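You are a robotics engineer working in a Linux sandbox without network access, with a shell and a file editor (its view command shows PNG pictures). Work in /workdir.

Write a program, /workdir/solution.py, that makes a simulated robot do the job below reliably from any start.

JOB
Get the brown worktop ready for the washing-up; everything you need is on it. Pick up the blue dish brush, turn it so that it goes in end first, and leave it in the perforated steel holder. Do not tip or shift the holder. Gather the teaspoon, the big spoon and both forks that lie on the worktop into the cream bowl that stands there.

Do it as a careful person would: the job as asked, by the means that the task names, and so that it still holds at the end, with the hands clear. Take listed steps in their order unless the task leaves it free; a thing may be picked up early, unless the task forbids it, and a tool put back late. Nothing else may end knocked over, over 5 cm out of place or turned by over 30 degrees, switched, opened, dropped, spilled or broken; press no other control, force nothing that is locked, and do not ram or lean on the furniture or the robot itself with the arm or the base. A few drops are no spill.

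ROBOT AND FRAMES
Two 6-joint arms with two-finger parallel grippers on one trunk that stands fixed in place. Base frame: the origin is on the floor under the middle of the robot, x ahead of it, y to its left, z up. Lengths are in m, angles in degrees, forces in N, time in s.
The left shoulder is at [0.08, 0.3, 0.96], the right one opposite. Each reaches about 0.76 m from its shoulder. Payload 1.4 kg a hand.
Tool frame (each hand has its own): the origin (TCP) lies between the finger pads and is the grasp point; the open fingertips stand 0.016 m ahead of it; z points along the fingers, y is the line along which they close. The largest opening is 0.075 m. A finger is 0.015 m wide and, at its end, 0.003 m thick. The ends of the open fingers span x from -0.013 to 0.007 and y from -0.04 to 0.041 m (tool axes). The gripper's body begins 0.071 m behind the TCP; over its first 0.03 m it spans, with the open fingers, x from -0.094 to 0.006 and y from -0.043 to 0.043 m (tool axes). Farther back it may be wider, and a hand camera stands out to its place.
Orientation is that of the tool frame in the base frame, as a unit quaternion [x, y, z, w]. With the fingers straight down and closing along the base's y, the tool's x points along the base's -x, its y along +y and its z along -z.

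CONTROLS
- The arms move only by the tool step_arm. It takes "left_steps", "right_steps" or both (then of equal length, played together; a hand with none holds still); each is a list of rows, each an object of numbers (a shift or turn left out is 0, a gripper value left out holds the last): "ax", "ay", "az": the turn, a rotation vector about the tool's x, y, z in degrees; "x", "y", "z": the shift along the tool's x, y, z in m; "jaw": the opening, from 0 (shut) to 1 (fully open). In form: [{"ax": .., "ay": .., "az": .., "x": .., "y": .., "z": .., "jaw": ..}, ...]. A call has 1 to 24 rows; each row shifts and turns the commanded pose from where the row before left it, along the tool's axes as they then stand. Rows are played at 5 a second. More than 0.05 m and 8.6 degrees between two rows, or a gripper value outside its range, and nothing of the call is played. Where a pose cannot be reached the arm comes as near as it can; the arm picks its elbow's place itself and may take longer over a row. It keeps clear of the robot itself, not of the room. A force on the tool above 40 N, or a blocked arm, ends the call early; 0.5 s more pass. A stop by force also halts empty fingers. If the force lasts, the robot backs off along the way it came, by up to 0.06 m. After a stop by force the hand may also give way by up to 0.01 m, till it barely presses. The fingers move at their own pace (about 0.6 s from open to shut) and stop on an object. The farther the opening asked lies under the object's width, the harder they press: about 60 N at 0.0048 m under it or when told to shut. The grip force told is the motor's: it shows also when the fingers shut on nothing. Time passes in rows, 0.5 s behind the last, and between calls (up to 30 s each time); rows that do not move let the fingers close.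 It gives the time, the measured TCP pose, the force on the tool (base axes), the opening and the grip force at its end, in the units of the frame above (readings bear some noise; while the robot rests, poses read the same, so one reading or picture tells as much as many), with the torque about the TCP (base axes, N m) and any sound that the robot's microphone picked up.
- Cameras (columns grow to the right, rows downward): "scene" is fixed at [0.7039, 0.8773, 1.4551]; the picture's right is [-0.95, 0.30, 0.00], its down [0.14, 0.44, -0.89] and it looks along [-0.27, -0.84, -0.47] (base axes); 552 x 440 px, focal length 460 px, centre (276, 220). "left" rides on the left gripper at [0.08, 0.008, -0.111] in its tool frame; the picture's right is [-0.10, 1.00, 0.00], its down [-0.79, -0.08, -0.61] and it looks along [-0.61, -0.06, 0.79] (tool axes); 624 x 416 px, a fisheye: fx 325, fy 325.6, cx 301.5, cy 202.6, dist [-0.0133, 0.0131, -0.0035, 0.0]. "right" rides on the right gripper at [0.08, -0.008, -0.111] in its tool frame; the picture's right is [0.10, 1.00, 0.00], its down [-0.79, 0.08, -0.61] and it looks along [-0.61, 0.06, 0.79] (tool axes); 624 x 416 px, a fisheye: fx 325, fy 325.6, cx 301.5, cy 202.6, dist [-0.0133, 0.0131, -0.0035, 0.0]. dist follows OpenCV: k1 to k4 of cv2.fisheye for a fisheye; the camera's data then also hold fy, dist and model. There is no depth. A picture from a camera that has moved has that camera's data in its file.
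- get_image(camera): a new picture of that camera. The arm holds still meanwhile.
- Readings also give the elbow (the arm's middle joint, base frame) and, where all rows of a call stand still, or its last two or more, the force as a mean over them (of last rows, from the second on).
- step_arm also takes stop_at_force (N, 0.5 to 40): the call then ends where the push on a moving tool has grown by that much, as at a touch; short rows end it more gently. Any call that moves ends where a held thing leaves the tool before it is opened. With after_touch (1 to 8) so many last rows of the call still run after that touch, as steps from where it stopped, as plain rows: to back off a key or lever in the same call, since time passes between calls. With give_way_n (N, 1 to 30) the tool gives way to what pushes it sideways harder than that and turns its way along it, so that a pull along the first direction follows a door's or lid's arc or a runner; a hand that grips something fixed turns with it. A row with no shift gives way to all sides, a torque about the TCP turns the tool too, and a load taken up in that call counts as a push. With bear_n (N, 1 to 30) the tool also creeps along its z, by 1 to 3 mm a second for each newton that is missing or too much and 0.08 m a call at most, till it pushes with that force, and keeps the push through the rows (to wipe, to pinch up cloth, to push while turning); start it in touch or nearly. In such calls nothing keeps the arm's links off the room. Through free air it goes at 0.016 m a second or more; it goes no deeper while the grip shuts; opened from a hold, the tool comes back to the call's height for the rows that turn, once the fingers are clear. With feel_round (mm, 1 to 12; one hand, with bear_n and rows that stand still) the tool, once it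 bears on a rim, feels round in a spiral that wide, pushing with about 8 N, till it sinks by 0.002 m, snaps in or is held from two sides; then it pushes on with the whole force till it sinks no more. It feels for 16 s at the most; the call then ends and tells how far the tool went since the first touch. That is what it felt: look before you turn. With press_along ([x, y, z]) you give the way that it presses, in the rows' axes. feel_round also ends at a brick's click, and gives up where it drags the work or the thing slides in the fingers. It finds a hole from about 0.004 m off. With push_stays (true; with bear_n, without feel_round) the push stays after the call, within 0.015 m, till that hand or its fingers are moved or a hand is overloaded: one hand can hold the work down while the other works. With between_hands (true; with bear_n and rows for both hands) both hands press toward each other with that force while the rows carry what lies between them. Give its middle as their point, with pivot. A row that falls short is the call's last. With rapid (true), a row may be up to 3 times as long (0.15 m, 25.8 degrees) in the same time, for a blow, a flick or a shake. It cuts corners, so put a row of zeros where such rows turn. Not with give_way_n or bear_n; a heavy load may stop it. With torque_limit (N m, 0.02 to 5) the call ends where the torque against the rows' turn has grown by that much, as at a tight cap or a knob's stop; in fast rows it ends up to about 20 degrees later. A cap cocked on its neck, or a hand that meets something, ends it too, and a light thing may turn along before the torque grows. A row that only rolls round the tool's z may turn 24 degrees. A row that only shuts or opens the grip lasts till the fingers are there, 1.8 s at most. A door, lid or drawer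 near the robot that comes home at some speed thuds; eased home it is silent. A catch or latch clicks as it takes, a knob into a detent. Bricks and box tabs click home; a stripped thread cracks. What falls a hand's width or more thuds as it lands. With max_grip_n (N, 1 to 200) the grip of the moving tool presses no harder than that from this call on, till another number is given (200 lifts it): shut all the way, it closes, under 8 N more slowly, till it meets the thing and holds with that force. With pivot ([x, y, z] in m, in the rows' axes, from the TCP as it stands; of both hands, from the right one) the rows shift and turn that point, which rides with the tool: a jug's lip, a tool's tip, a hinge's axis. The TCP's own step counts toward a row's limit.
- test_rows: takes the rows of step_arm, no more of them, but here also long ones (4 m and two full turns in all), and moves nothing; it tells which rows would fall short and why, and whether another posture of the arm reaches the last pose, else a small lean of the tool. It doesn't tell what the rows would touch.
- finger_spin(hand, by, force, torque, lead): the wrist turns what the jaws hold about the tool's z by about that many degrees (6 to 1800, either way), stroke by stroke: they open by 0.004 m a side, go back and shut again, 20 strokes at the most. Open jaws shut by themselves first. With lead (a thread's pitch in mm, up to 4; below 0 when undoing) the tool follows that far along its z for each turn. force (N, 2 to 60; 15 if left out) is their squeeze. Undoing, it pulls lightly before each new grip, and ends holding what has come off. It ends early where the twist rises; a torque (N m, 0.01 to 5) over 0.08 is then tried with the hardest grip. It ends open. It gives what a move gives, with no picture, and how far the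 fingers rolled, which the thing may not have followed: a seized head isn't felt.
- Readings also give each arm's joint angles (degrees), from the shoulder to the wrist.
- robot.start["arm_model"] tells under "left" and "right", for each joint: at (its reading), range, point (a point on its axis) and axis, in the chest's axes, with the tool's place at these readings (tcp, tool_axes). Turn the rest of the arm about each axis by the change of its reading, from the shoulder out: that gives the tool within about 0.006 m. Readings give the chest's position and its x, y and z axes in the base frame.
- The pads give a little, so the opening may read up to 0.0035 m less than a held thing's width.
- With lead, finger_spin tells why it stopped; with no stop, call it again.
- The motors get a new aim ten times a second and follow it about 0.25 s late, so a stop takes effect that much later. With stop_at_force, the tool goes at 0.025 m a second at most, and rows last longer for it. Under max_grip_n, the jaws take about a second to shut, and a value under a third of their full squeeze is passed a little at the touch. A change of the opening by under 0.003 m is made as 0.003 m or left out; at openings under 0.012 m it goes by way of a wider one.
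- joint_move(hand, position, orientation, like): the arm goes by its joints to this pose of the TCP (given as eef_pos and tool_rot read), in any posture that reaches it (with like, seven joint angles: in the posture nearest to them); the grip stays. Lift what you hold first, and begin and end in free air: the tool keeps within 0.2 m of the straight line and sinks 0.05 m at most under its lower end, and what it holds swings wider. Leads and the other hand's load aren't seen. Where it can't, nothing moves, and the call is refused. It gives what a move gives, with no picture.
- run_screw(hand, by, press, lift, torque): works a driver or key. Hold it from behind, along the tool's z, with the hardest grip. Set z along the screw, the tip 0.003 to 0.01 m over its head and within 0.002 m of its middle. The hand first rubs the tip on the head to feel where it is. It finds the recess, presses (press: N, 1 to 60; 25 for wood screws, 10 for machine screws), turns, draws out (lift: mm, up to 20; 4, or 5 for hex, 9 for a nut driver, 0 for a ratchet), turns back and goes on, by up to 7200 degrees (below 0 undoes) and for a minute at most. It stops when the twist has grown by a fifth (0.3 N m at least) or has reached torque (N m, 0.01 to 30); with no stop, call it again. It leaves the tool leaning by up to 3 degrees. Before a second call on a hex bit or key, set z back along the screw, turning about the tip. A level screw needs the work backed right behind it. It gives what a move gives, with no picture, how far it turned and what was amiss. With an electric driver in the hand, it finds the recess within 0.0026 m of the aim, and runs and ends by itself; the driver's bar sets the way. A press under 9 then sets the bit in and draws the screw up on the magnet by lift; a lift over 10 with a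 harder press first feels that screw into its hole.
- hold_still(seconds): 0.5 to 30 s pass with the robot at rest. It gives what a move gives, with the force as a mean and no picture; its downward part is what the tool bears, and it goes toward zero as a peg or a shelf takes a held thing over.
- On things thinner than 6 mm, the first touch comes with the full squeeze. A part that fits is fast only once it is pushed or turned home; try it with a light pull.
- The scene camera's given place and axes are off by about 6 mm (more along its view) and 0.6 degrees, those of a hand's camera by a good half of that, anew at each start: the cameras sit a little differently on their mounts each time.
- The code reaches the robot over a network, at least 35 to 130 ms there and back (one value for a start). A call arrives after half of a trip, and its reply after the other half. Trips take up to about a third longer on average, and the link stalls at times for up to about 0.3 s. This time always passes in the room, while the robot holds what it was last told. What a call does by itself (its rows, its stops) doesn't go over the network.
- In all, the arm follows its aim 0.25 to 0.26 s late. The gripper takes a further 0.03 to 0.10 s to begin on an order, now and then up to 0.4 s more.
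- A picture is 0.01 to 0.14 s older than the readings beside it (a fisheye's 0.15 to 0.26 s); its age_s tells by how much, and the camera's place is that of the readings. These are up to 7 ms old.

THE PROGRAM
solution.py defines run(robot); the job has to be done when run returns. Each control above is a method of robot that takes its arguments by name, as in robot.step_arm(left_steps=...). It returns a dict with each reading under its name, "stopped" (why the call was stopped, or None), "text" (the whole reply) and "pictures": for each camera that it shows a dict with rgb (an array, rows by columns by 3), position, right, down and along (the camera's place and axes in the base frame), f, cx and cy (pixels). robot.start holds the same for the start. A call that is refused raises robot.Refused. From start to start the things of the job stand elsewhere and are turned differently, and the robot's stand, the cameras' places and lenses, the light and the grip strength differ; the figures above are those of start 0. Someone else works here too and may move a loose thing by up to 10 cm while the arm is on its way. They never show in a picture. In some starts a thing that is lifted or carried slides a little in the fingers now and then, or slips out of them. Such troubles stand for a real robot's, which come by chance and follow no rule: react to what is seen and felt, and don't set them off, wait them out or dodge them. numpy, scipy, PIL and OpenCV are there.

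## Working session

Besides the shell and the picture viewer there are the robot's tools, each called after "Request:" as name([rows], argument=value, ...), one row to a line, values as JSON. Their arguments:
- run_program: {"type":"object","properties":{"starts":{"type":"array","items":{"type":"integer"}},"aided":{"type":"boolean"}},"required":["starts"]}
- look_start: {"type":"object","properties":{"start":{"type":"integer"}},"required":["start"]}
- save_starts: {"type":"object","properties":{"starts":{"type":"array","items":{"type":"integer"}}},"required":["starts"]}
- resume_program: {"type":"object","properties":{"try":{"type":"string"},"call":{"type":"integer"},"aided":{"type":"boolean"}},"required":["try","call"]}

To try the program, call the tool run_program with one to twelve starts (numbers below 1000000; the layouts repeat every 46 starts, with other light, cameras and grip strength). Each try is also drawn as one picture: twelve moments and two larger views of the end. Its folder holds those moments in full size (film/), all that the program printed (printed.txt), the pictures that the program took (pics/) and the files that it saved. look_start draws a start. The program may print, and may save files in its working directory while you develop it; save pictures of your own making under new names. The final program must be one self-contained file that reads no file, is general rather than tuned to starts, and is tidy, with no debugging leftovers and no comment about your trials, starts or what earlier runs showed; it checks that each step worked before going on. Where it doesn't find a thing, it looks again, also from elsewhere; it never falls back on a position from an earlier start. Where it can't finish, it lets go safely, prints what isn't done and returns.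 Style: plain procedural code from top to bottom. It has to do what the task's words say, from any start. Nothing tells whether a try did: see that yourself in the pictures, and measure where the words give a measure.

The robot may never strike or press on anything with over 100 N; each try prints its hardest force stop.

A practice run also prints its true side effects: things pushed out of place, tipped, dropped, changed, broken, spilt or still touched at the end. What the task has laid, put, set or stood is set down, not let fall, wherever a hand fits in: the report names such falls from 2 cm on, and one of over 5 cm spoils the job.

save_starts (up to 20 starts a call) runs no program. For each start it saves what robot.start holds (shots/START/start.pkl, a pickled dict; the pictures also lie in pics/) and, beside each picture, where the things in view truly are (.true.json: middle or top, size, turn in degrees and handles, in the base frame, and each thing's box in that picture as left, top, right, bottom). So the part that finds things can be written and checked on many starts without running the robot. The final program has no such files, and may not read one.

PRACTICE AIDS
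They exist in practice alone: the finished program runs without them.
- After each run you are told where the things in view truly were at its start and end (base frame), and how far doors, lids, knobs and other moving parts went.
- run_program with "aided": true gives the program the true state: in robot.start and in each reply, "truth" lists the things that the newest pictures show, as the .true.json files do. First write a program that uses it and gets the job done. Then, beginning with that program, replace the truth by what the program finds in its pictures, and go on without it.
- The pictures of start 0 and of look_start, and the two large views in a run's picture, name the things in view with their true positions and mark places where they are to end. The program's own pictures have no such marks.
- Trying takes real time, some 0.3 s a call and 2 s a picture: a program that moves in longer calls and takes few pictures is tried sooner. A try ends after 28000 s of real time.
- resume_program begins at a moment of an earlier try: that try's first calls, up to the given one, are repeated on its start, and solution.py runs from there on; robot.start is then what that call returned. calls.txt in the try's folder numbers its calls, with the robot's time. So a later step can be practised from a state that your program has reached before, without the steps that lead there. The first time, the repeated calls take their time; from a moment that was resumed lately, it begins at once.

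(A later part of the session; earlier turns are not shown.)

```bash
cd /workdir; ls; ls src dev; tail -30 /tmp/mock27/log.txt; wc -l src/*.py
```

```text
dev
pics
runs
shots
solution.py
src
src_011
start0
view
dev:
_all.py
ba.py
ba2.py
ba3.py
base.py
boxfit.py
build.py
cam.py
cat.py
e1.py
e2.py
e3.py
e4.py
e5.py
e6.py
e7.py
e8.py
ed.py
handview.py
lib.py
mock.py
mont.py
ov.py
par.sh
pick_views.py
pics.py
rect.py
resume.py
search.py
shape.py
t5.py
t_aim.py
t_b2.py
t_b3.py
t_bowl.py
t_brush.py
t_brush2.py
t_cal.py
t_cal2.py
t_cal3.py
t_cal4.py
t_cal5.py
t_cal6.py
t_cal7.py
t_cal8.py
t_cal9.py
t_carry.py
t_cmd.py
t_cue.py
t_edge.py
t_elev.py
t_elev2.py
t_find.py
t_find2.py
t_flip.py
t_fric.py
t_gr.py
t_gr2.py
t_held.py
t_in.py
t_in2.py
t_in3.py
t_land.py
t_loose.py
t_mask.py
t_mos.py
t_near.py
t_one.py
t_ov.py
t_plan.py
t_plan2.py
t_plan3.py
t_plan4.py
t_plan5.py
t_ref.py
t_rel.py
t_rob.py
t_sep.py
t_shape.py
t_slide.py
t_slip.py
t_top.py
t_top2.py
t_trace.py
t_track.py
t_watch.py
t_wt.py
t_wt2.py
tab.py
wedge.py
wrap.py

src:
a_arm.py
b_cam.py
c_see.py
d_plan.py
e_move.py
f_job.py
   [249] bowl loose     0.19/0.54 at [460.  48.] err [  5. -49.]
[249] Setback: the bowl is nowhere to be seen.
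   [258] bowl loose     0.24/0.69 at [482. -93.] err [  27. -190.]
   [294] bowl loose     0.19/0.54 at [460.  48.] err [  5. -49.]
[294] Setback: the bowl is nowhere to be seen.
   [303] bowl loose     0.23/0.42 at [487. -17.] err [  32. -114.]
   [339] bowl loose     0.19/0.54 at [460.  48.] err [  5. -49.]
[339] Setback: the bowl is nowhere to be seen.
   [348] bowl loose     0.30/0.40 at [660. -34.] err [ 205. -131.]
   [357] big spoon loose 0.99/1.00 at [539. -84. 857.] yaw -97 tilt 0 err [ 0. -0.  0.] true -97/0
   [360] big spoon      0.99/1.00 at [538. -84. 857.] yaw -97 tilt 0 err [0. 0. 0.] true -97/0
   plan big spoon right 3 [0.02 0.8  0.01 4.14 0.18 0.43 0.01 0.02 0.06] 0.0 0.0
   [364] big spoon      0.99/1.00 at [538. -83. 857.] yaw -97 tilt 0 err [0. 1. 0.] true -97/0
   [367] big spoon      0.99/1.00 at [538. -82. 857.] yaw -97 tilt 0 err [-0.  1.  0.] true -97/0
   at grasp [-0.06 -0.02 -8.33] 0
   gap 0.005 0 0
   [374] bowl?          0.20/0.78 at [648. -26.] err [ 193. -123.]
   [380] bowl?          0.16/1.00 at [654. -36.] err [ 199. -133.]
[380] Setback: the bowl doesn't show where it was.
   lowered [-0. -0.  0.] 0
   [383] let go         0.00/0.00 at [541.   4. 859.] yaw -133 tilt 21 err [-130.   17.  -93.] true -123/25
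   [395] bowl loose     0.28/0.60 at [494.   5.] err [ 39. -92.]
   [431] bowl loose     0.21/0.55 at [472.  31.] err [ 17. -66.]
[431] Setback: the bowl is nowhere to be seen.
   [440] bowl loose     0.26/0.63 at [522.  16.] err [ 67. -81.]
   [476] bowl loose     0.21/0.55 at [472.  31.] err [ 17. -66.]
[476] Setback: the bowl is nowhere to be seen.
[476] aborted
[476] calls 476 real 86 s cpu 86
[476] {'brush': 30, 'teaspoon': 169, 'big spoon': 125, 'fork': 55, 'fork2': 242}
  124 src/a_arm.py
  152 src/b_cam.py
  353 src/c_see.py
  295 src/d_plan.py
  173 src/e_move.py
  398 src/f_job.py
 1495 total
```

```bash
cd /workdir; cat src/f_job.py
```

```text
# ---------------------------------------------------------------- keeping track of the things

LARGE = ["bowl", "holder", "brush", "salt shaker"]
CUTLERY = ["teaspoon", "big spoon", "first fork", "second fork"]
TO_PUT_AWAY = ["brush"] + CUTLERY
CLEAR_FIT, GOOD_FIT, FAIR_FIT, FAINT_FIT = 0.58, 0.45, 0.3, 0.2


def name_of(key):
    return "fork" if key.endswith("fork") else key


def vessel_of(key):
    return VESSEL[name_of(key)]


def contents(job, vessel):
    return [key for key in job.done if vessel_of(key) == vessel]


def others_than(job, key):
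    """The known things without this one and what is in it."""
    return [thing for other, thing in job.things.items() if other not in [key] + contents(job, key)]


def note_place(job, key, thing, earlier_place):
    """Note where a thing has been seen. What is in it has gone along with it."""
    job.things[key] = thing
    for inside in contents(job, key):
        job.things[inside].p = job.things[inside].p + thing.p - earlier_place


def points_of(thing):
    """Points that a camera has to see in order to place the thing."""
    shape = SHAPES[thing.name]
    if shape.stands:
        return np.vstack([ring(thing.p + shape.height * UP, shape.radius), ring(thing.p, shape.radius)])
    return thing_balls(thing.name, thing.p, thing.R)[0]


def nearer_hand(place):
    return "left" if place[1] > 0 else "right"


def look_down_at(job, points, count, but):
    hand = nearer_hand(points.mean(0))
    wait_aside(job, other_hand(hand))
    return look_at(job, hand, points, count, but)


def area(job, near=None, reach=0.22):
    """Two corners of the part of the worktop round a place, or of all of it. The bright rail along its edge is left out."""
    low, high = job.worktop[0] + 0.008, job.worktop[1] - 0.004
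    if near is None:
        return low, high
    middle = np.clip(near[:2], low, high)
    return np.maximum(middle - reach, low), np.minimum(middle + reach, high)


def find_all(job, views):
    """Find the worktop, the large things, and then the set of cutlery that explains the pictures best."""
    def finds(name, count):
        known = list(job.things.values())
        found = find(name, unhidden(views, [] if name == "holder" else known), area(job), known, count)
        return [thing for thing in found if thing.fit > FAIR_FIT]

    job.worktop = find_worktop(views)
    say("   worktop", *job.worktop)  # DBG
    for key in LARGE:
        job.things.update(zip([key], finds(key, 3)))
    options = {name: finds(name, 6) + [None] for name in ("teaspoon", "big spoon", "fork")}
    sets = [{key: thing for key, thing in zip(CUTLERY, choice) if thing} for choice in product(*[options[name_of(key)] for key in CUTLERY])]
    sets.sort(key=lambda pieces: -sum(thing.fit for thing in pieces.values()))
    job.things.update(next(pieces for pieces in sets if not any(overlap(a, b) for a, b in combinations(pieces.values(), 2))))
    for k, t in job.things.items(): report(job, k, t)  # DBG


def refit(job, key, views, thorough):
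    """Fit a thing to the views where it was on the worktop, and round that place if it may have been moved."""
    old, others = job.things[key], others_than(job, key)
    views = unhidden(views, others, old.p if SHAPES[old.name].stands else None)
    new = fit_on_worktop(old, views)
    if thorough or (new.seen > 0.4 and new.fit < GOOD_FIT):
        rests = [(old.p[2], turn("z", -heading_of(old.R)) @ old.R)]
        found = find(old.name, views, area(job, old.p, 0.12), others, 2, rests)
        if found and found[0].fit > max(new.fit + 0.1, GOOD_FIT) and (thorough or found[0].seen > 0.4):
            return found[0]
    return new


def track(job, key, views, thorough=False):
    """Bring a thing's place up to date. Gives by how far it has changed, or None if the views don't show it there."""
    old = job.things[key]
    if key == "bowl":
        # Seen from as low as its rim, the bowl's outline says little about where it stands.
        views = [view for view in views if unit(view.place - old.p - BOWL_HEIGHT * UP)[2] > 0.26]
    if not views:
        return None
    if caught_high(old) and "holder" in job.things:
        new = fit_brush_in_holder(job.things["holder"], views)
    else:
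        new = refit(job, key, views, thorough)
    if thorough or np.linalg.norm(new.p - old.p) > 0.012: report(job, key + "?" * bool(new.fit < (FAIR_FIT if thorough else GOOD_FIT)), new)  # DBG
    if new.fit < (FAIR_FIT if thorough else GOOD_FIT) or caught_high(new) != caught_high(old):
        return None
    note_place(job, key, new, old.p)
    return np.linalg.norm(new.p - old.p) + 0.1 * np.linalg.norm(new.R[:, 0] - old.R[:, 0])


def track_neighbours(job, key, views):
    """Bring up to date what else stands or lies near the cameras."""
    for other, thing in list(job.things.items()):
        near = [view for view in views if np.linalg.norm(view.place - thing.p) < 0.4]
        if other != key and other not in job.done:
            track(job, other, near)


def find_on_worktop(job, key, views, near=None):
    """The best finds of a thing beside those that are known, whichever way up it lies, near a place or anywhere."""
    name, others = name_of(key), others_than(job, key)
    stands = SHAPES[name].stands
    rests = None if stands else [at_rest(name, roll) for roll in np.radians([0, 180, 100, -100][:4 if name == "brush" else 2])]
    found = find(name, unhidden(views, [] if stands else others), area(job, near), others, 3, rests)
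    for t in found[:1]: report(job, name + " loose", t)  # DBG
    return found


def fit_in_vessel(job, key, views, heading):
    vessel = job.things[vessel_of(key)]
    if key == "brush":
        return fit_brush_in_holder(vessel, views)
    return fit_piece_in_bowl(name_of(key), vessel, unhidden(views, [job.things[other] for other in job.done]), heading)


def locate(job, key, views, near=None, heading=None):
    """Whether the views show a thing whose place isn't known, near a place or anywhere: on the worktop or, if it has
    been carried there, in its vessel, where it counts as done. heading is given if it has been set down in that."""
    track_neighbours(job, key, views)
    found = find_on_worktop(job, key, views, near)
    if found and found[0].fit > (FAIR_FIT if heading is None else GOOD_FIT):
        note_place(job, key, found[0], job.last_places.get(key))
    elif key in job.lifted and np.linalg.norm((job.last_places[key] - job.things[vessel_of(key)].p)[:2]) < 0.15:
        inside = fit_in_vessel(job, key, views, heading)
        report(job, key + " in", inside)  # DBG
        if inside.fit > (FAIR_FIT if key == "brush" else FAINT_FIT):
            job.things[key] = inside
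            if not caught_high(inside):
                job.done.append(key)
    return key in job.things


def search(job, key):
    """Find a thing whose place isn't known: first round where it last was, then all over the worktop."""
    if key in job.last_places:
        place = np.r_[job.last_places[key][:2], TABLE_Z]
        if locate(job, key, look_down_at(job, ring(place, 0.14), 3, list(job.things)), place):
            return
    if not locate(job, key, look_round(job)):
        raise Setback("the %s is nowhere to be seen" % key)


def lose_sight_of(job, key):
    job.last_places[key] = job.things.pop(key).p
    raise Setback("the %s doesn't show where it was" % key)


def look_into(job, vessel):
    """Views of what is in a vessel and round it."""
    thing = job.things[vessel]
    around = ring(thing.p + 1.5 * SHAPES[vessel].height * UP, 0.12)
    return look_down_at(job, np.vstack([points_of(thing), around]), 2, [vessel] + contents(job, vessel))


# ---------------------------------------------------------------- picking up and putting down

def hover_over(job, key, plan):
    """Bring the open fingers close over a thing, looking at it on the way. Gives the adjusted plan,
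    or None if the thing has been moved."""
    hand = plan.hand
    wait_aside(job, other_hand(hand))
    set_gap(job, hand, OPENING[name_of(key)])
    for back in HOVER, 0.03:
        (p,), (R,), _ = grasp_pose(job.things[key], plan.flip, plan.rows[None])
        travel(job, hand, joints_for(hand, p - back * R[:, 2], R, job.errors[hand]))
        views = [look(job, hand)]
        moved = track(job, key, views, True)
        track_neighbours(job, key, views)
        if moved is None or moved > 0.025:
            return None
        plan = plan_grasp(job, key, plan.place_weight, plan)
        if plan.grasp_lack > 0.7:
            return None
    return plan


def pick_up(job, key):
    """Grasp a thing and lift it clear. Gives the hand, and the way into the vessel that suits the grasp."""
    for _ in range(4):
        views = look_down_at(job, points_of(job.things[key]), 1, [key])
        if track(job, key, views, True) is None:
            lose_sight_of(job, key)
        track_neighbours(job, key, views)
        plan = plan_grasp(job, key)
        if plan.grasp_lack > 0.3:
            plan = plan_grasp(job, key, 0.02)
        say("   plan", key, plan.hand, round(plan.flip), plan.rows, round(plan.grasp_lack, 2), round(plan.place_lack, 2))  # DBG
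        if plan.grasp_lack > 0.7:
            raise Setback("the %s can't be reached where it lies" % key)
        plan = hover_over(job, key, plan)
        if plan:
            break
    else:
        raise Setback("the %s doesn't stay in its place" % key)

    hand = plan.hand
    (p,), (R,), _ = grasp_pose(job.things[key], plan.flip, plan.rows[None])
    settle(job, hand, slide(job, hand, p - 0.015 * R[:, 2], R))
    # The soft arm aims below the grasp, so that for flat things the fingertips keep to the worktop as they close.
    below = 0.005 if key == "brush" else 0.008 + 0.015 * abs(R[2, 1])
    for _ in range(2):
        if tool_pose(job, hand)[0][2] > p[2] + 0.003:
            slide(job, hand, p - below * UP, R, 0.005)
    say("   at grasp", (tool_pose(job, hand)[0] - p) * 1000, job.now[hand + "_contact_force"])  # DBG
    set_gap(job, hand, 0)
    say("   gap", job.now[hand + "_finger_gap"], job.now[hand + "_grasp_force"], job.now[hand + "_contact_force"])  # DBG
    thing = job.things.pop(key)
    grip = job.grips[hand] = grip_of(thing, p, R)
    grip.key, grip.at_first = key, grip_of(thing, p, R)
    check_grips(job)
    job.lifted.append(key)
    slide(job, hand, p + (0.13 * UP if caught_high(thing) else 0.03 * UP - 0.01 * R[:, 2]), R)
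    return hand, plan.rows[3:]


def held_thing(job, hand):
    p, R = carried(*tool_pose(job, hand), job.grips[hand])
    return SimpleNamespace(name=job.grips[hand].name, p=p, R=R)


def measure_brush(job, hand, views):
    """Find how the brush sits in the fingers. Gives by how far that has moved its ends, or None if it doesn't show."""
    old, tool, grip = held_thing(job, hand), tool_pose(job, hand), job.grips[hand]
    still, slid, swung = [0.006, 0.005, 0.006, 0.06, 0.06, 0.04], [0.012, 0.007, 0.008, 0.1, 0.2, 0.05], [0.02, 0.007, 0.008, 0.1, 0.5, 0.05]
    fits = [fit_thing("brush", views, *carried(*tool, guess), spread, tool, ANY_BLUE, count=400)
            for guess, spread in ((grip, still), (grip, slid), (grip.at_first, slid), (grip.at_first, swung))]
    new = max(fits, key=lambda thing: thing.fit + 0.06 * (thing is fits[0]))
    report(job, "held before", old); report(job, "held brush", new)  # DBG
    if new.fit < FAINT_FIT:
        return None
    vars(grip).update(vars(grip_of(new, *tool)))
    return np.linalg.norm(points_of(new) - points_of(old), axis=1).max()


def line_up(job, hand, vessel):
    """Look at the vessel under a held thing: with the hand's own camera if that shows the bowl, else with the other
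    hand's, which also sees the brush. Gives whose camera it was, and by how far things differ from what was thought."""
    moved = track(job, vessel, [look(job, hand)], True) if vessel == "bowl" else None
    if moved is not None and job.things[vessel].fit > (GOOD_FIT if moved < 0.02 else CLEAR_FIT):
        return hand, moved
    points = np.vstack([points_of(held_thing(job, hand)), points_of(job.things[vessel])])
    views = look_at(job, other_hand(hand), points, 2, [vessel] + job.done, 45)
    moved = track(job, vessel, views, True)
    if moved is None:
        lose_sight_of(job, vessel)
    slid = measure_brush(job, hand, views) if vessel == "holder" else 0
    return other_hand(hand), np.inf if slid is None else moved + slid


def joints_along(job, hand, place):
    """The joint angles on a way in."""
    grip = job.grips[hand]
    poses = [carrying(p[0], R[0], grip) for p, R in way_in(job, grip, place.into, place.rows[None])]
    return within_limits(np.array([joints_for(hand, p, R, job.errors[hand]) for p, R in poses]))


def back_up(job, hand, way):
    """Go back to the top of a way in."""
    nearest = np.linalg.norm(way - joints(job, hand), axis=1).argmin()
    follow(job, hand, way[:max(nearest, 1)][::-1], 0.007)


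def lower(job, hand, way):
    """Take the held thing down a way in. Gives whether it got to the end."""
    travel(job, hand, way[0])
    settle(job, hand, way[0])
    try:
        follow(job, hand, way[1:], 0.007)
    except Setback:
        back_up(job, hand, way)
        raise
    say("   lowered", (forward(hand, joints(job, hand))[0] - forward(hand, way[-1])[0]) * 1000, job.now[hand + "_contact_force"])  # DBG
    return short_of(job, hand, way[-1]) < 0.018


def let_go(job, hand):
    """Open the fingers and draw the hand back. Gives the heading at which the thing was left."""
    thing, (p, R) = held_thing(job, hand), tool_pose(job, hand)
    report(job, "let go", thing)  # DBG
    job.last_places[job.grips.pop(hand).key] = thing.p
    set_gap(job, hand, 0.06 if thing.name == "brush" else 0.022)
    wait_aside(job, other_hand(hand))
    slide(job, hand, p - 0.07 * R[:, 2] + 0.01 * UP, R)
    return heading_of(thing.R)


def put_in(job, key, hand, rows):
    """Put the held thing into its vessel, and check that it has come to rest there."""
    vessel = vessel_of(key)
    place = plan_place(job, hand, vessel, rows)
    for _ in range(5):
        if place.lack > 0.8:
            raise Setback("the %s doesn't go into the %s as it is held" % (key, vessel))
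        wait_aside(job, other_hand(hand))
        travel(job, hand, joints_along(job, hand, place)[0])
        watcher, change = line_up(job, hand, vessel)
        place = plan_place(job, hand, vessel, place.rows, True)
        way = joints_along(job, hand, place)
        say("   place", place.rows, round(place.lack, 2), round(change, 3))  # DBG
        if change < 0.035 and place.lack < 0.8 and np.abs(way[0] - joints(job, hand)).max() < 0.35:
            if lower(job, hand, way) and (track(job, vessel, [look(job, watcher)]) or 0) < 0.02:
                break
            back_up(job, hand, way)
    else:
        raise Setback("the %s can't be lined up with the %s" % (key, vessel))
    heading = let_go(job, hand)
    locate(job, key, look_into(job, vessel), job.last_places[key], heading)
    if key not in job.done:
        raise Setback("the %s hasn't come to rest in the %s" % (key, vessel))


def get_clear(job):
    """After a setback: lay what is still held on the worktop, and raise the hands."""
    for hand in SHOULDER_Y:
        p, R = tool_pose(job, hand)
        if hand not in job.grips and p[2] < TABLE_Z + 0.1:
            set_gap(job, hand, max(job.now[hand + "_finger_gap"], 0.02))
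            slide(job, hand, p - 0.04 * R[:, 2] + 0.03 * UP, R)
    for hand, grip in list(job.grips.items()):
        wait_aside(job, other_hand(hand))
        place = plan_place(job, hand, "worktop")
        if place.lack > 1.5:
            raise Setback("there is no place to lay the %s down" % grip.key)
        lower(job, hand, joints_along(job, hand, place))
        let_go(job, hand)


# ---------------------------------------------------------------- the job

def put_away(job, key):
    """Bring one thing into its vessel, beginning anew after a setback."""
    for _ in range(6):
        try:
            get_clear(job)
            for needed in vessel_of(key), key:
                if needed not in job.things:
                    search(job, needed)
            if key not in job.done:
                put_in(job, key, *pick_up(job, key))
            return
        except Setback as setback:
            print("Setback: %s." % setback)


def check_cutlery(job):
    """Look round the bowl once more: a piece that lies beside it no longer counts as done."""
    views = look_into(job, "bowl")
    track_neighbours(job, None, views)
    strays = [(key, thing) for key in contents(job, "bowl")
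              for thing in find_on_worktop(job, key, views, job.things["bowl"].p) if thing.fit > GOOD_FIT]
    if strays:
        key, thing = max(strays, key=lambda stray: stray[1].fit)
        print("Setback: the %s lies beside the bowl." % key)
        job.done.remove(key)
        job.things[key] = thing


def run(robot):
    errors = {hand: ERROR_USUAL for hand in SHOULDER_Y}
    cameras = {hand: make_view(hand, robot.start["pictures"][hand], robot.start, errors) for hand in SHOULDER_Y}
    job = SimpleNamespace(robot=robot, now=robot.start, errors=errors, cameras=cameras, sags={hand: np.zeros(6) for hand in SHOULDER_Y},
                          aims={}, worktop=None, things={}, last_places={}, grips={}, lifted=[], done=[])
    DEV.job = job  # DBG
    try:
        find_all(job, first_look_round(job))
        for _ in range(2):
            for key in [key for key in TO_PUT_AWAY if key not in job.done]:
                put_away(job, key)
            get_clear(job)
            if "bowl" in job.things:
                check_cutlery(job)
            if set(job.done) == set(TO_PUT_AWAY):
                break
        for hand in SHOULDER_Y:
            wait_aside(job, hand)
    except Setback as setback:
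        print("Stopped: %s." % setback)
    for key in TO_PUT_AWAY:
        print("The %s is %sin the %s." % (key, "" if key in job.done else "NOT ", vessel_of(key)))
```

```bash
cd /workdir; head -50 /tmp/mock27/log.txt | cut -c1-150; grep -n "move" dev/mock.py | head -20
```

```text
   worktop [ 0.34 -0.4 ] [0.76 0.55]
   [60] bowl           0.73/0.49 at [585.  -4.] err [-0. -1.]
   [60] holder         0.71/0.49 at [ 666. -247.] err [-1.  0.]
   [60] brush          0.80/0.46 at [ 500. -360.  869.] yaw 0 tilt 1 err [0. 0. 1.] true 0/0
   [60] salt shaker    0.90/0.49 at [637. 330.] err [-3. -2.]
   [60] teaspoon       0.85/0.61 at [ 401. -154.  854.] yaw -163 tilt 0 err [ 1.  0. -1.] true -163/0
   [60] big spoon      0.94/0.65 at [ 471. -301.  857.] yaw -179 tilt 0 err [ 0. -0. -0.] true -179/0
   [60] first fork     0.88/0.45 at [505. 334. 859.] yaw 106 tilt 0 err [-0.  0. -0.] true 106/0
   [60] second fork    0.86/0.41 at [500. 130. 859.] yaw -0 tilt 0 err [-0. -0. -0.] true 0/0
   [63] brush          0.98/1.00 at [ 499. -360.  869.] yaw 0 tilt 1 err [-1.  0.  1.] true 0/0
   plan brush right 0 [ 0.06  0.28 -0.    0.22  0.19  0.07 -0.    0.    0.42  0.1  -0.03 -0.01] 0.0 0.0
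   [67] brush          0.87/0.56 at [ 500. -361.  869.] yaw 0 tilt 1 err [-0. -1.  1.] true 0/0
   [70] brush          0.82/0.56 at [ 502. -361.  869.] yaw 0 tilt 1 err [ 2. -1.  1.] true 0/0
   at grasp [-0.07  0.01 -5.03] 0
   gap 0.017 0 0
   [82] holder         0.68/1.00 at [ 667. -245.] err [-0.  2.]
   [82] held before    0.00/0.00 at [ 694. -247. 1148.] yaw 11 tilt 70 err [-0. -1.  3.] true 10/68
   [82] held brush     0.95/1.00 at [ 694. -246. 1145.] yaw 8 tilt 68 err [-0.  0.  0.] true 10/68
   place [ 0.08  0.22  0.04 -0.   -0.    0.42  0.07 -0.03 -0.  ] 0.0 0.014
   lowered [-0. -0.  0.] 0
   [87] let go         0.00/0.00 at [ 687. -240.  966.] yaw 8 tilt 58 err [-0.  0.  0.] true 10/58
   [98] brush loose    0.09/0.34 at [ 752. -200.  868.] yaw -2 tilt 0 err [ 55.  42. -86.] true 10/48
   [98] brush in       0.92/0.72 at [ 697. -242.  955.] yaw 10 tilt 49 err [ 0. -0.  1.] true 10/48
   [101] teaspoon       0.88/1.00 at [ 403. -153.  854.] yaw -163 tilt 0 err [ 3.  1. -1.] true -163/0
   plan teaspoon right 3 [ 0.01 -0.    0.    1.94  0.23 -0.47  0.   -0.01  0.05] 0.0 0.0
   [105] teaspoon       0.94/0.92 at [ 397. -155.  855.] yaw -162 tilt 0 err [-3. -1. -0.] true -163/0
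   [108] teaspoon       0.91/1.00 at [ 401. -154.  855.] yaw -163 tilt 0 err [ 1.  0. -0.] true -163/0
   at grasp [-0.06 -0.03 -8.02] 0
   gap 0.005 0 0
   [115] bowl           0.94/0.58 at [584.  -5.] err [-1. -2.]
   place [ 1.9   0.23 -0.47  0.   -0.01  0.05] 0.0 0.002
[116] EVENT ['move', 'bowl', '-0.13', '0.1', '0.075']
   lowered [-0. -0.  0.] 0
   [119] let go         0.00/0.00 at [585. -14. 896.] yaw 109 tilt 30 err [ 2. -1. -3.] true 109/30
   [128] teaspoon loose 0.23/0.26 at [557. 107. 855.] yaw -94 tilt 0 err [-26. 120.  -0.] true 109/0
   [128] teaspoon in    0.80/1.00 at [574. -15. 873.] yaw 105 tilt 11 err [-9. -2. 18.] true 109/0
   [131] big spoon      0.99/1.00 at [ 471. -301.  857.] yaw -179 tilt 0 err [-0. -0. -0.] true -179/0
   plan big spoon right 3 [0.02 0.75 0.   3.61 0.19 0.   0.02 0.01 0.06] 0.0 0.0
   [135] big spoon      0.99/1.00 at [ 472. -301.  857.] yaw -179 tilt 0 err [ 1. -0. -0.] true -179/0
   [138] big spoon      0.99/1.00 at [ 473. -301.  857.] yaw -179 tilt 0 err [ 2. -0. -0.] true -179/0
   at grasp [-0.08  0.   -8.08] 0
   gap 0.005 0 0
   [145] bowl?          0.25/0.78 at [605.   3.] err [150. -94.]
   [151] bowl?          0.17/1.00 at [582.  -3.] err [ 127. -100.]
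[151] Setback: the bowl doesn't show where it was.
   lowered [-0. -0. -0.] 0
   [154] let go         0.00/0.00 at [ 539. -114.  859.] yaw -174 tilt 22 err [ -64. -119.  -93.] true -152/0
   [166] bowl loose     0.33/0.26 at [ 476. -202.] err [  21. -299.]
   [175] big spoon loose 0.90/0.49 at [ 537. -114.  857.] yaw -175 tilt 0 err [-1.  1. -0.] true -174/0
   [178] big spoon      0.95/0.67 at [ 538. -114.  857.] yaw -175 tilt 0 err [ 0.  0. -0.] true -174/0
1:"""Kinematic stand-in: smoke tests of the job's logic. usage: mock.py layout [events]; events: slip:KEY:N move:KEY:dx:dy miss:KEY slide:KEY"""
56:                        if ['miss',key] in s.ev: s.ev.remove(['miss',key]); continue
59:                if e[0]=='move' and np.linalg.norm(p-s.th[e[1]].p)<float((e+[.12])[4]): s.th[e[1]].p=s.th[e[1]].p+[float(e[2]),float(e[3]),0]; s.ev.remove(e); print('EVENT',e)
63:                    if e[1]==key and e[0]=='slide' and s.count==10: g.p=turn('y',float(e[2]))@g.p+[.012,0,0]; g.R=turn('y',float(e[2]))@g.R; s.ev.remove(e); print('EVENT',e)
64:                    if e[1]==key and e[0]=='slip' and s.count==int(e[2]): s.drop(np.pi); s.gap[h]=0; s.ev.remove(e); print('EVENT',e); return s.read('the thing left the tool')
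66:    def joint_move(s,**k): return s.read()
```

```bash
cd /workdir; cat src/c_see.py
```

```text
# ---------------------------------------------------------------- the things' shapes
# A thing's x runs along it towards its head (upwards for what stands). Its outline is made of pairs of
# points, one just inside and one just outside, each as (along, raised, sideways, towards the camera).

WORKTOP_SIZE = np.array([0.42, 0.945])
BOWL_RADIUS, BOWL_FOOT, BOWL_HEIGHT = 0.086, 0.05, 0.062
HOLDER_RADIUS, HOLDER_HEIGHT = 0.059, 0.148
STANDING = turn("y", -np.pi / 2)
NOT_BROWN, BLUE, LIGHT = np.eye(3, dtype=np.float32)
# The cues for things that aren't seen against the worktop.
ANY_STEEL, ANY_BLUE = [NOT_BROWN, BLUE, -0.7 * LIGHT], [BLUE, 0.5 * BLUE - 0.4 * LIGHT]


def long_shape(along, half_width, raised, cues, roundness, scale=0.001):
    """The shape of a long thing from its profile in mm."""
    along, half_width, raised = np.array([along, half_width, raised]) * scale
    s = np.linspace(along[0] + 0.005, along[-1] - 0.005, 30)
    w, z = np.interp(s, along, half_width), np.interp(s, along, raised)
    sides = [np.c_[s, z, np.maximum(w - 0.002, 0), 0 * s], np.c_[s, z, w + 0.003, 0 * s]]
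    ends = [[[along[i] + way * step, raised[i], share * w[i], 0]
             for i, way in ((0, -1), (-1, 1)) for share in (0.1, 0.3, 0.6)] for step in (-0.004, 0.004)]
    half = np.concatenate([sides, ends], 1)
    return SimpleNamespace(outline=np.stack([half, half * [1, 1, -1, 1]], 1), cues=cues, roundness=roundness,
                           stands=False, along=along, half_width=half_width, raised=raised)


def standing_shape(radius, height, cues, rim=(), walls=(), foot=()):
    """The shape of a round standing thing, with the angles and heights at which its edges show."""
    points = [(height, a) for a in rim] + [(height * share, 82) for share in walls] + [(0.002, a) for a in foot]
    z, angle = np.transpose(points) * [[1], [np.pi / 180]]
    half = np.array([np.c_[z, 0 * z, r * np.sin(angle), r * np.cos(angle)] for r in (radius - 0.003, radius + 0.004)])
    return SimpleNamespace(outline=np.stack([half, half * [1, 1, -1, 1]], 1), cues=cues, roundness=1.0,
                           stands=True, radius=radius, height=height)


SPOON = ([-94.5, -90, -50, 0, 30, 38, 50, 64, 80, 90, 94.5], [2, 5.5, 5, 4, 3, 10, 17, 19.5, 16, 10, 2],
         [-7, -7, -3, 3, 7, 7, 6, 6, 6, 6, 6], [NOT_BROWN], 0.2)
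SHAPES = {
    "fork": long_shape([-97.5, -92, -50, 0, 15, 25, 38, 55, 75, 97.5], [2, 5.5, 5, 3, 3.5, 7, 12, 12.5, 12, 11.5],
                       [-9, -9, -6, 0, 1, -1, -6, -9, -3, 9], [NOT_BROWN], 0.2),
    "big spoon": long_shape(*SPOON),
    "teaspoon": long_shape(*SPOON, scale=0.00074),
    "brush": long_shape([-125, -118, -110, -60, -10, 30, 70, 82, 92, 102, 115, 123], [3, 10, 12, 13, 11, 9, 9, 11, 18, 21, 16, 5],
                        [-13, -13, -12, -7, 2, 10, 14, 13, 11, 10, 10, 10], [BLUE], 0.7),
    "bowl": standing_shape(BOWL_RADIUS, BOWL_HEIGHT, [NOT_BROWN, LIGHT], rim=range(5, 180, 10)),
    "holder": standing_shape(HOLDER_RADIUS, HOLDER_HEIGHT, [NOT_BROWN, LIGHT, -0.5 * LIGHT],
                             range(45, 180, 12), np.linspace(0.1, 0.9, 9), range(10, 80, 20)),
    "salt shaker": standing_shape(0.021, 0.088, [LIGHT], walls=np.linspace(0.1, 0.7, 6), foot=range(10, 80, 20)),
}
LYING_HEIGHT = {"fork": 0.011, "big spoon": 0.009, "teaspoon": 0.007, "brush": 0.02}


def spine(name, along):
    """Points of a long thing's middle line, in its own axes."""
    shape = SHAPES[name]
    return np.stack([along, 0 * along, np.interp(along, shape.along, shape.raised)], -1)


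def thing_balls(name, p, R):
    """A long thing as a row of balls, with one more for bristles or the hollow of a spoon."""
    shape = SHAPES[name]
    along = np.linspace(shape.along[0] + 0.004, shape.along[-1] - 0.004, 16)
    points, radii = spine(name, along), np.interp(along, shape.along, shape.half_width)
    if name == "brush":
        points, radii = np.vstack([points, [0.102, 0, 0.002]]), np.r_[0.6 * radii, 0.022]
    elif name == "fork":
        radii = 0.3 * radii
    else:
        points, radii = np.vstack([points, shape.along[-1] * np.array([0.68, 0, 0])]), np.r_[0.3 * radii, 0.095 * shape.along[-1]]
    return p[..., None, :] + points @ np.swapaxes(R, -1, -2), radii


def ring(middle, radius, count=8):
    return middle + turn("z", np.linspace(0, 2 * np.pi, count, endpoint=False)) @ [radius, 0, 0]


def convex_parts(thing):
    """Sets of points whose hulls together cover a thing."""
    shape = SHAPES[thing.name]
    if shape.stands:
        foot = BOWL_FOOT if thing.name == "bowl" else shape.radius
        return [np.vstack([ring(thing.p, foot, 24), ring(thing.p + shape.height * UP, shape.radius, 24)])]
    section = np.array([[0, 1, 0], [0, -1, 0], [0, 0, shape.roundness], [0, 0, -shape.roundness]])
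    sections = spine(thing.name, shape.along)[:, None] + shape.half_width[:, None, None] * section
    return [thing.p + np.vstack(pair) @ thing.R.T for pair in zip(sections, sections[1:])]


def at_rest(name, roll):
    """The height and axes of a long thing that lies along x on the worktop, rolled by this angle."""
    if roll == 0:
        return TABLE_Z + LYING_HEIGHT[name], np.eye(3)
    R = turn("y", np.linspace(-0.2, 0.2, 81)) @ turn("x", roll)
    centres, radii = thing_balls(name, np.zeros(3), R)
    heights = (radii - centres[..., 2]).max(1)
    return TABLE_Z + heights.min(), R[heights.argmin()]


def upright_brush(holder, spin, lean, end):
    """Poses of the brush, head up, for a spin about itself, a lean in x and y, and a place of its
    handle's end counted from the middle of the holder's foot."""
    tail, neck = spine("brush", np.array([-0.125, 0.06]))
    R = rotation(np.c_[-lean[:, 1], lean[:, 0], 0 * spin]) @ turn("z", spin) @ Rotation.align_vectors([UP], [neck - tail])[0].as_matrix()
    return holder.p + end - R @ tail, R


def leaning_brush(holder, heading, rise=0.005):
    """Poses of the brush leaning on the holder's rim in these directions, bristles down, with its
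    handle's end against the wall at this height."""
    way, rise = np.c_[np.cos(heading), np.sin(heading)], rise + 0 * heading
    lean = np.arctan2(0.1, HOLDER_HEIGHT + 0.003 - rise)
    return upright_brush(holder, heading, lean[:, None] * way, np.c_[-0.044 * way, rise])


def heading_of(R):
    return np.arctan2(R[1, 0], R[0, 0])


def corner(a, b):
    """The signed distance from the quarter plane in which a and b are both negative."""
    return np.hypot(np.maximum(a, 0), np.maximum(b, 0)) + np.minimum(np.maximum(a, b), 0)


def distance_to(thing, points, hollow=False):
    """How far points are from a thing. Bowl and holder count as filled unless hollow is set."""
    shape = SHAPES[thing.name]
    if not shape.stands:
        local = (points - thing.p) @ thing.R
        along = np.clip(local[..., 0], shape.along[0], shape.along[-1])
        width, raised = np.interp(along, shape.along, shape.half_width), np.interp(along, shape.along, shape.raised)
        if thing.name == "brush":
            raised, width = raised - 0.008 * (along > 0.075), width + 0.006 * (along > 0.075)
            return np.sqrt((local[..., 0] - along) ** 2 + local[..., 1] ** 2 + (local[..., 2] - raised) ** 2) - width
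        return corner(np.hypot(local[..., 0] - along, local[..., 1]) - width, np.abs(local[..., 2] - raised) - 0.002)
    out, z = np.hypot(points[..., 0] - thing.p[0], points[..., 1] - thing.p[1]), points[..., 2] - TABLE_Z
    solid = corner(out - shape.radius, z - shape.height)
    if thing.name == "bowl":
        solid = np.maximum(solid, 0.82 * (out - BOWL_FOOT) - 0.57 * z)
        inside = np.minimum(0.091 - np.hypot(out, np.minimum(z, BOWL_HEIGHT) - 0.099), z - 0.015)
    else:
        inside = np.minimum(HOLDER_RADIUS - 0.003 - out, z - 0.004)
    if not hollow:
        return solid
    return np.where((inside > 0) & (z > shape.height), np.hypot(inside, solid), np.maximum(solid, inside))


def overlap(a, b):
    """Whether two finds claim the same place."""
    if SHAPES[a.name].stands and SHAPES[b.name].stands:
        return np.linalg.norm(a.p - b.p) < SHAPES[a.name].radius + SHAPES[b.name].radius - 0.01
    if SHAPES[a.name].stands:
        a, b = b, a
    distances = distance_to(b, thing_balls(a.name, a.p, a.R)[0])
    return np.mean(distances < 0.008) > 0.4 or distances.min() < -0.015


# ---------------------------------------------------------------- fitting shapes to pictures

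DICE = np.random.default_rng(0)


def optimise(score, middle, spread, rounds=10, count=150):
    """Maximise score, which rates many rows of parameters at once, by sampling round the best so far."""
    best = middle = np.array(middle, float)
    scatter = np.diag(spread)
    for _ in range(rounds):
        rows = np.vstack([best, middle + DICE.standard_normal((count, len(scatter))) @ scatter])
        rating = score(rows)
        elite = rows[np.argsort(-rating)[:max(count // 8, 12)]]
        scatter = np.vstack([(elite - middle) / np.sqrt(len(elite)), 0.02 * np.diag(spread)])
        best, middle = elite[0], elite.mean(0)
    return best, rating.max()


def outline_points(shape, view, p, R):
    section = np.array([0, 1, shape.roundness])
    across = apply(np.swapaxes(R, -1, -2), np.cross(R[..., 0], view.place - p))
    sideways = apply(R, section * unit(section * across))
    basis = np.stack(np.broadcast_arrays(R[..., 0], R[..., 2], sideways, np.cross(sideways, R[..., 0])), -2)
    return p[:, None] + shape.outline.reshape(-1, 4) @ basis


def outline_fit(name, views, p, R, cues=None):
    """For each pose: how well the pictures show the thing's outline there (up to 1), and the share of it in sight."""
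    shape, fit, seen, weights = SHAPES[name], 0, 0, 0
    for view in views:
        values = cues_at(view, outline_points(shape, view, p, R)).reshape(len(p), 2, 2, -1, 3)
        contrast = np.tanh(np.max([(values[:, 0] - values[:, 1]) @ cue for cue in cues or shape.cues], 0))
        if not shape.stands:
            contrast = 0.75 * contrast.min(1, keepdims=True) + 0.25 * contrast.max(1, keepdims=True)
        weight = 1 / np.maximum(np.linalg.norm(view.place - p, axis=1), 0.2) ** 3
        fit = fit + weight * np.nan_to_num(contrast).mean((1, 2))
        seen = seen + weight * np.isfinite(contrast).mean((1, 2))
        weights = weights + weight
    return 1.1 * fit / (seen + 0.1 * weights), seen / weights


def fit_thing(name, views, p, R, spread, frame=None, cues=None, penalty=None, count=150):
    """Fit a thing near the pose p, R. spread tells how far it may be shifted along, and turned about, the
    axes of a frame; unless one is given, that is level, with its x along the thing."""
    origin, axes = frame or (p, turn("z", heading_of(R)))

    def poses(rows):
        turned = rotation(rows[:, 3:] @ axes.T)
        return origin + turned @ (p - origin) + rows[:, :3] @ axes.T, turned @ R

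    def score(rows):
        unlikely = 0.002 * ((rows / (np.array(spread) + 1e-9)) ** 2).sum(1) + (penalty(*poses(rows)) if penalty else 0)
        return outline_fit(name, views, *poses(rows), cues)[0] - unlikely

    rows, fit = optimise(score, np.zeros(6), spread, 2 + 2 * np.count_nonzero(spread), count)
    found_p, found_R = poses(rows[None])
    seen = outline_fit(name, views, found_p, found_R)[1][0]
    return SimpleNamespace(name=name, p=found_p[0], R=found_R[0], fit=fit * min(seen / 0.25, 1), seen=seen)


def unhidden(views, things, target=None):
    """The views without what these things hide: of the worktop, or of a target point."""
    result = []
    for view in views:
        cues, depth = view.cues.copy(), np.inf if target is None else np.linalg.norm(view.place - target)
        for part in (part for thing in things if np.linalg.norm(view.place - thing.p) < depth for part in convex_parts(thing)):
            if (unit(part - view.place) @ view.axes[:, 2]).min() > -0.2:
                cv2.fillConvexPoly(cues, cv2.convexHull(np.int32(project(view, part))), (np.nan,) * 3)
        result.append(SimpleNamespace(**{**vars(view), "cues": cues}))
    return result


def table_grid(low, high, step, z):
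    x, y = np.meshgrid(np.arange(low[0], high[0], step), np.arange(low[1], high[1], step), indexing="ij")
    return np.stack([x, y, np.full_like(x, z)], -1)


def peaks(rating, count, apart):
    """The indices of the highest values that lie at least so many cells apart."""
    rating, found = rating.copy(), []
    for _ in range(count):
        i, j = np.unravel_index(rating.argmax(), rating.shape)
        found.append((i, j))
        rating[max(i - apart, 0):i + apart + 1, max(j - apart, 0):j + apart + 1] = -np.inf
    return found


def find_worktop(views):
    """The worktop's near right and far left corner, found from its front edge and its two ends."""
    step, border = 0.003, 5
    grid = table_grid([0.22, -0.8], [0.7, 0.8], step, TABLE_Z)
    brown = np.tanh(sum(np.sign(np.nan_to_num(0.8 - cues_at(view, grid) @ NOT_BROWN)) for view in views))
    pattern = np.zeros((60, round(WORKTOP_SIZE[1] / step) - 2 * border), np.float32)
    for wanted in 1, -1:
        pattern = np.pad(pattern, [(border, 0), (border, border)], constant_values=wanted)
    (i, j), = peaks(cv2.matchTemplate(np.float32(brown), pattern, cv2.TM_CCORR), 1, 0)
    near_right = grid[i + border, j + border, :2]
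    return near_right, near_right + WORKTOP_SIZE


def find_standing(name, views, low, high):
    """Places that look like a standing thing, the likeliest first."""
    grid = table_grid(low, high, 0.006, TABLE_Z)
    rating = np.array([outline_fit(name, views, row, STANDING)[0] for row in grid])
    return [[SimpleNamespace(name=name, p=grid[at], R=STANDING)] for at in peaks(rating, 12, 5)]


def top_map(views, cue, grid):
    """A cue as seen from above, merged from the views, with all but narrow bright shapes taken out."""
    total, weights = 0, 1e-6
    for view in views:
        values = cues_at(view, grid) @ cue
        weight = np.isfinite(values) * (view.place[2] - grid[..., 2]) ** 2 / np.linalg.norm(view.place - grid, axis=-1) ** 5
        total, weights = total + weight * np.nan_to_num(values), weights + weight
    merged = cv2.GaussianBlur(np.float32(total / weights), (0, 0), 0.7)
    return np.tanh(cv2.morphologyEx(merged, cv2.MORPH_TOPHAT, cv2.getStructuringElement(cv2.MORPH_ELLIPSE, (23, 23))))


def find_lying(name, views, low, high, rests):
    """Places that look like a long thing, the likeliest first, each with the ways in which it may lie there."""
    shape, step, border = SHAPES[name], 0.002, 70
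    grid = table_grid(low - step * border, high + step * border, step, rests[0][0])
    above = top_map(views, shape.cues[0], grid)
    x, y = np.mgrid[-border:border + 1, -border:border + 1] * step
    yaws, ratings = np.radians(np.arange(0, 360, 4)), []
    for yaw in yaws:
        s, side = x * np.cos(yaw) + y * np.sin(yaw), np.abs(y * np.cos(yaw) - x * np.sin(yaw))
        side, past = side - np.interp(s, shape.along, shape.half_width), np.abs(s) - shape.along[-1]
        parts = (side < 0) & (past < 0), (np.abs(side - 0.005) < 0.003) & (past < 0), (side < 0.003) & (np.abs(past - 0.01) < 0.005)
        pattern = sum(weight * part / part.sum() for weight, part in zip((1, -0.7, -0.3), parts))
        ratings.append(cv2.matchTemplate(above, np.float32(pattern), cv2.TM_CCORR))
    places = []
    for i, j in peaks(np.max(ratings, 0), 24, 15):
        yaw = yaws[np.argmax([rating[i, j] for rating in ratings])]
        places.append([SimpleNamespace(name=name, p=np.r_[grid[i + border, j + border, :2], z], R=turn("z", yaw + flip) @ R)
                       for z, R in rests for flip in (0, np.pi)])
    return sorted(places, key=lambda ways: -outline_fit(name, views, *map(np.array, zip(*[(way.p, way.R) for way in ways])))[0].max())


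def fit_on_worktop(thing, views):
    """Fit a thing near its pose. Its height is left free only if there are views from several sides."""
    rise, rolled = 0.002 if len(views) > 2 else 0.0005, thing.R[2, 2] < 0.9
    if SHAPES[thing.name].stands:
        return fit_thing(thing.name, views, thing.p, thing.R, [0.005, 0.005, 0, 0, 0, 0])
    return fit_thing(thing.name, views, thing.p, thing.R, [0.005, 0.004, rise * (1 + rolled), 0.1 * rolled, 10 * rise, 0.035])


def find(name, views, area, others, count, rests=None):
    """The poses on the worktop, between the area's two corners and beside the other things, that look most
    like this thing, the best first. rests are the ways in which it may lie, if not the right way up."""
    def free(thing):
        return (np.abs(np.clip(thing.p[:2], *area) - thing.p[:2]) < 0.003).all() and not any(overlap(thing, other) for other in others)

    places = find_standing(name, views, *area) if SHAPES[name].stands else find_lying(name, views, *area, rests or [at_rest(name, 0)])
    found = []
    for ways in places:
        if len(found) < count and free(ways[0]) and not any(overlap(ways[0], other) for other in found):
            found.append(max((fit_on_worktop(way, views) for way in ways), key=lambda thing: thing.fit + 0.02 * thing.R[2, 2]))
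    return sorted(filter(free, found), key=lambda thing: -thing.fit)


def fit_brush_in_holder(holder, views):
    """The pose, leaning in the holder with its head up or caught higher in it, in which the brush fits the views best."""
    rim = SimpleNamespace(p=holder.p + HOLDER_HEIGHT * UP, radius=HOLDER_RADIUS - 0.003)
    views, fits = [SimpleNamespace(**{**vars(view), "rim": rim}) for view in views], []
    for rise in 0.005, 0.005, 0.04, 0.07, 0.1, 0.125, 0.15:
        p, R = leaning_brush(holder, DICE.uniform(-np.pi, np.pi, 200), rise)
        best = outline_fit("brush", views, p, R, ANY_BLUE)[0].argmax()
        fits.append(fit_thing("brush", views, p[best], R[best], [0.004, 0.004, 0.004, 0.1, 0.05, 0.05], cues=ANY_BLUE))
    return max(fits, key=lambda thing: thing.fit - 0.1 * caught_high(thing))


def caught_high(thing):
    """Whether a thing is the brush with its handle's end well above the holder's floor."""
    return thing.name == "brush" and thing_balls("brush", thing.p, thing.R)[0][0, 2] > TABLE_Z + 0.05


def fit_piece_in_bowl(name, bowl, views, heading=None):
    """The pose in the bowl in which a piece fits the views best; near a heading if one is given."""
    turned = DICE.uniform(-np.pi, np.pi, 6000) if heading is None else DICE.normal(heading, 0.2, 6000)
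    along, across = DICE.uniform([-0.045, -0.035], [0.045, 0.035], (6000, 2)).T
    R = turn("z", turned) @ turn("y", -8 * along + DICE.normal(0, 0.04, 6000))
    p = bowl.p + apply(turn("z", turned), np.c_[along, across, 0 * along + BOWL_HEIGHT + 0.02])
    for _ in range(6):
        centres, radii = thing_balls(name, p, R)
        p[:, 2] -= (distance_to(bowl, centres, True) - radii).min(1)

    def penalty(p, R):
        centres, radii = thing_balls(name, p, R)
        off_bowl = np.abs((distance_to(bowl, centres, True) - radii).min(1))
        return 10 * np.maximum(off_bowl - 0.008, 0) + 3 * np.maximum(p[:, 2] - TABLE_Z - 0.045, 0)

    rating = outline_fit(name, views, p, R, ANY_STEEL)[0] - penalty(p, R)
    fits = [fit_thing(name, views, p[i], R[i], [0.004, 0.003, 0.003, 0.15, 0.04, 0.03], cues=ANY_STEEL, penalty=penalty)
            for i in np.argsort(-rating)[:5]]
    return max(fits, key=lambda thing: thing.fit)
```

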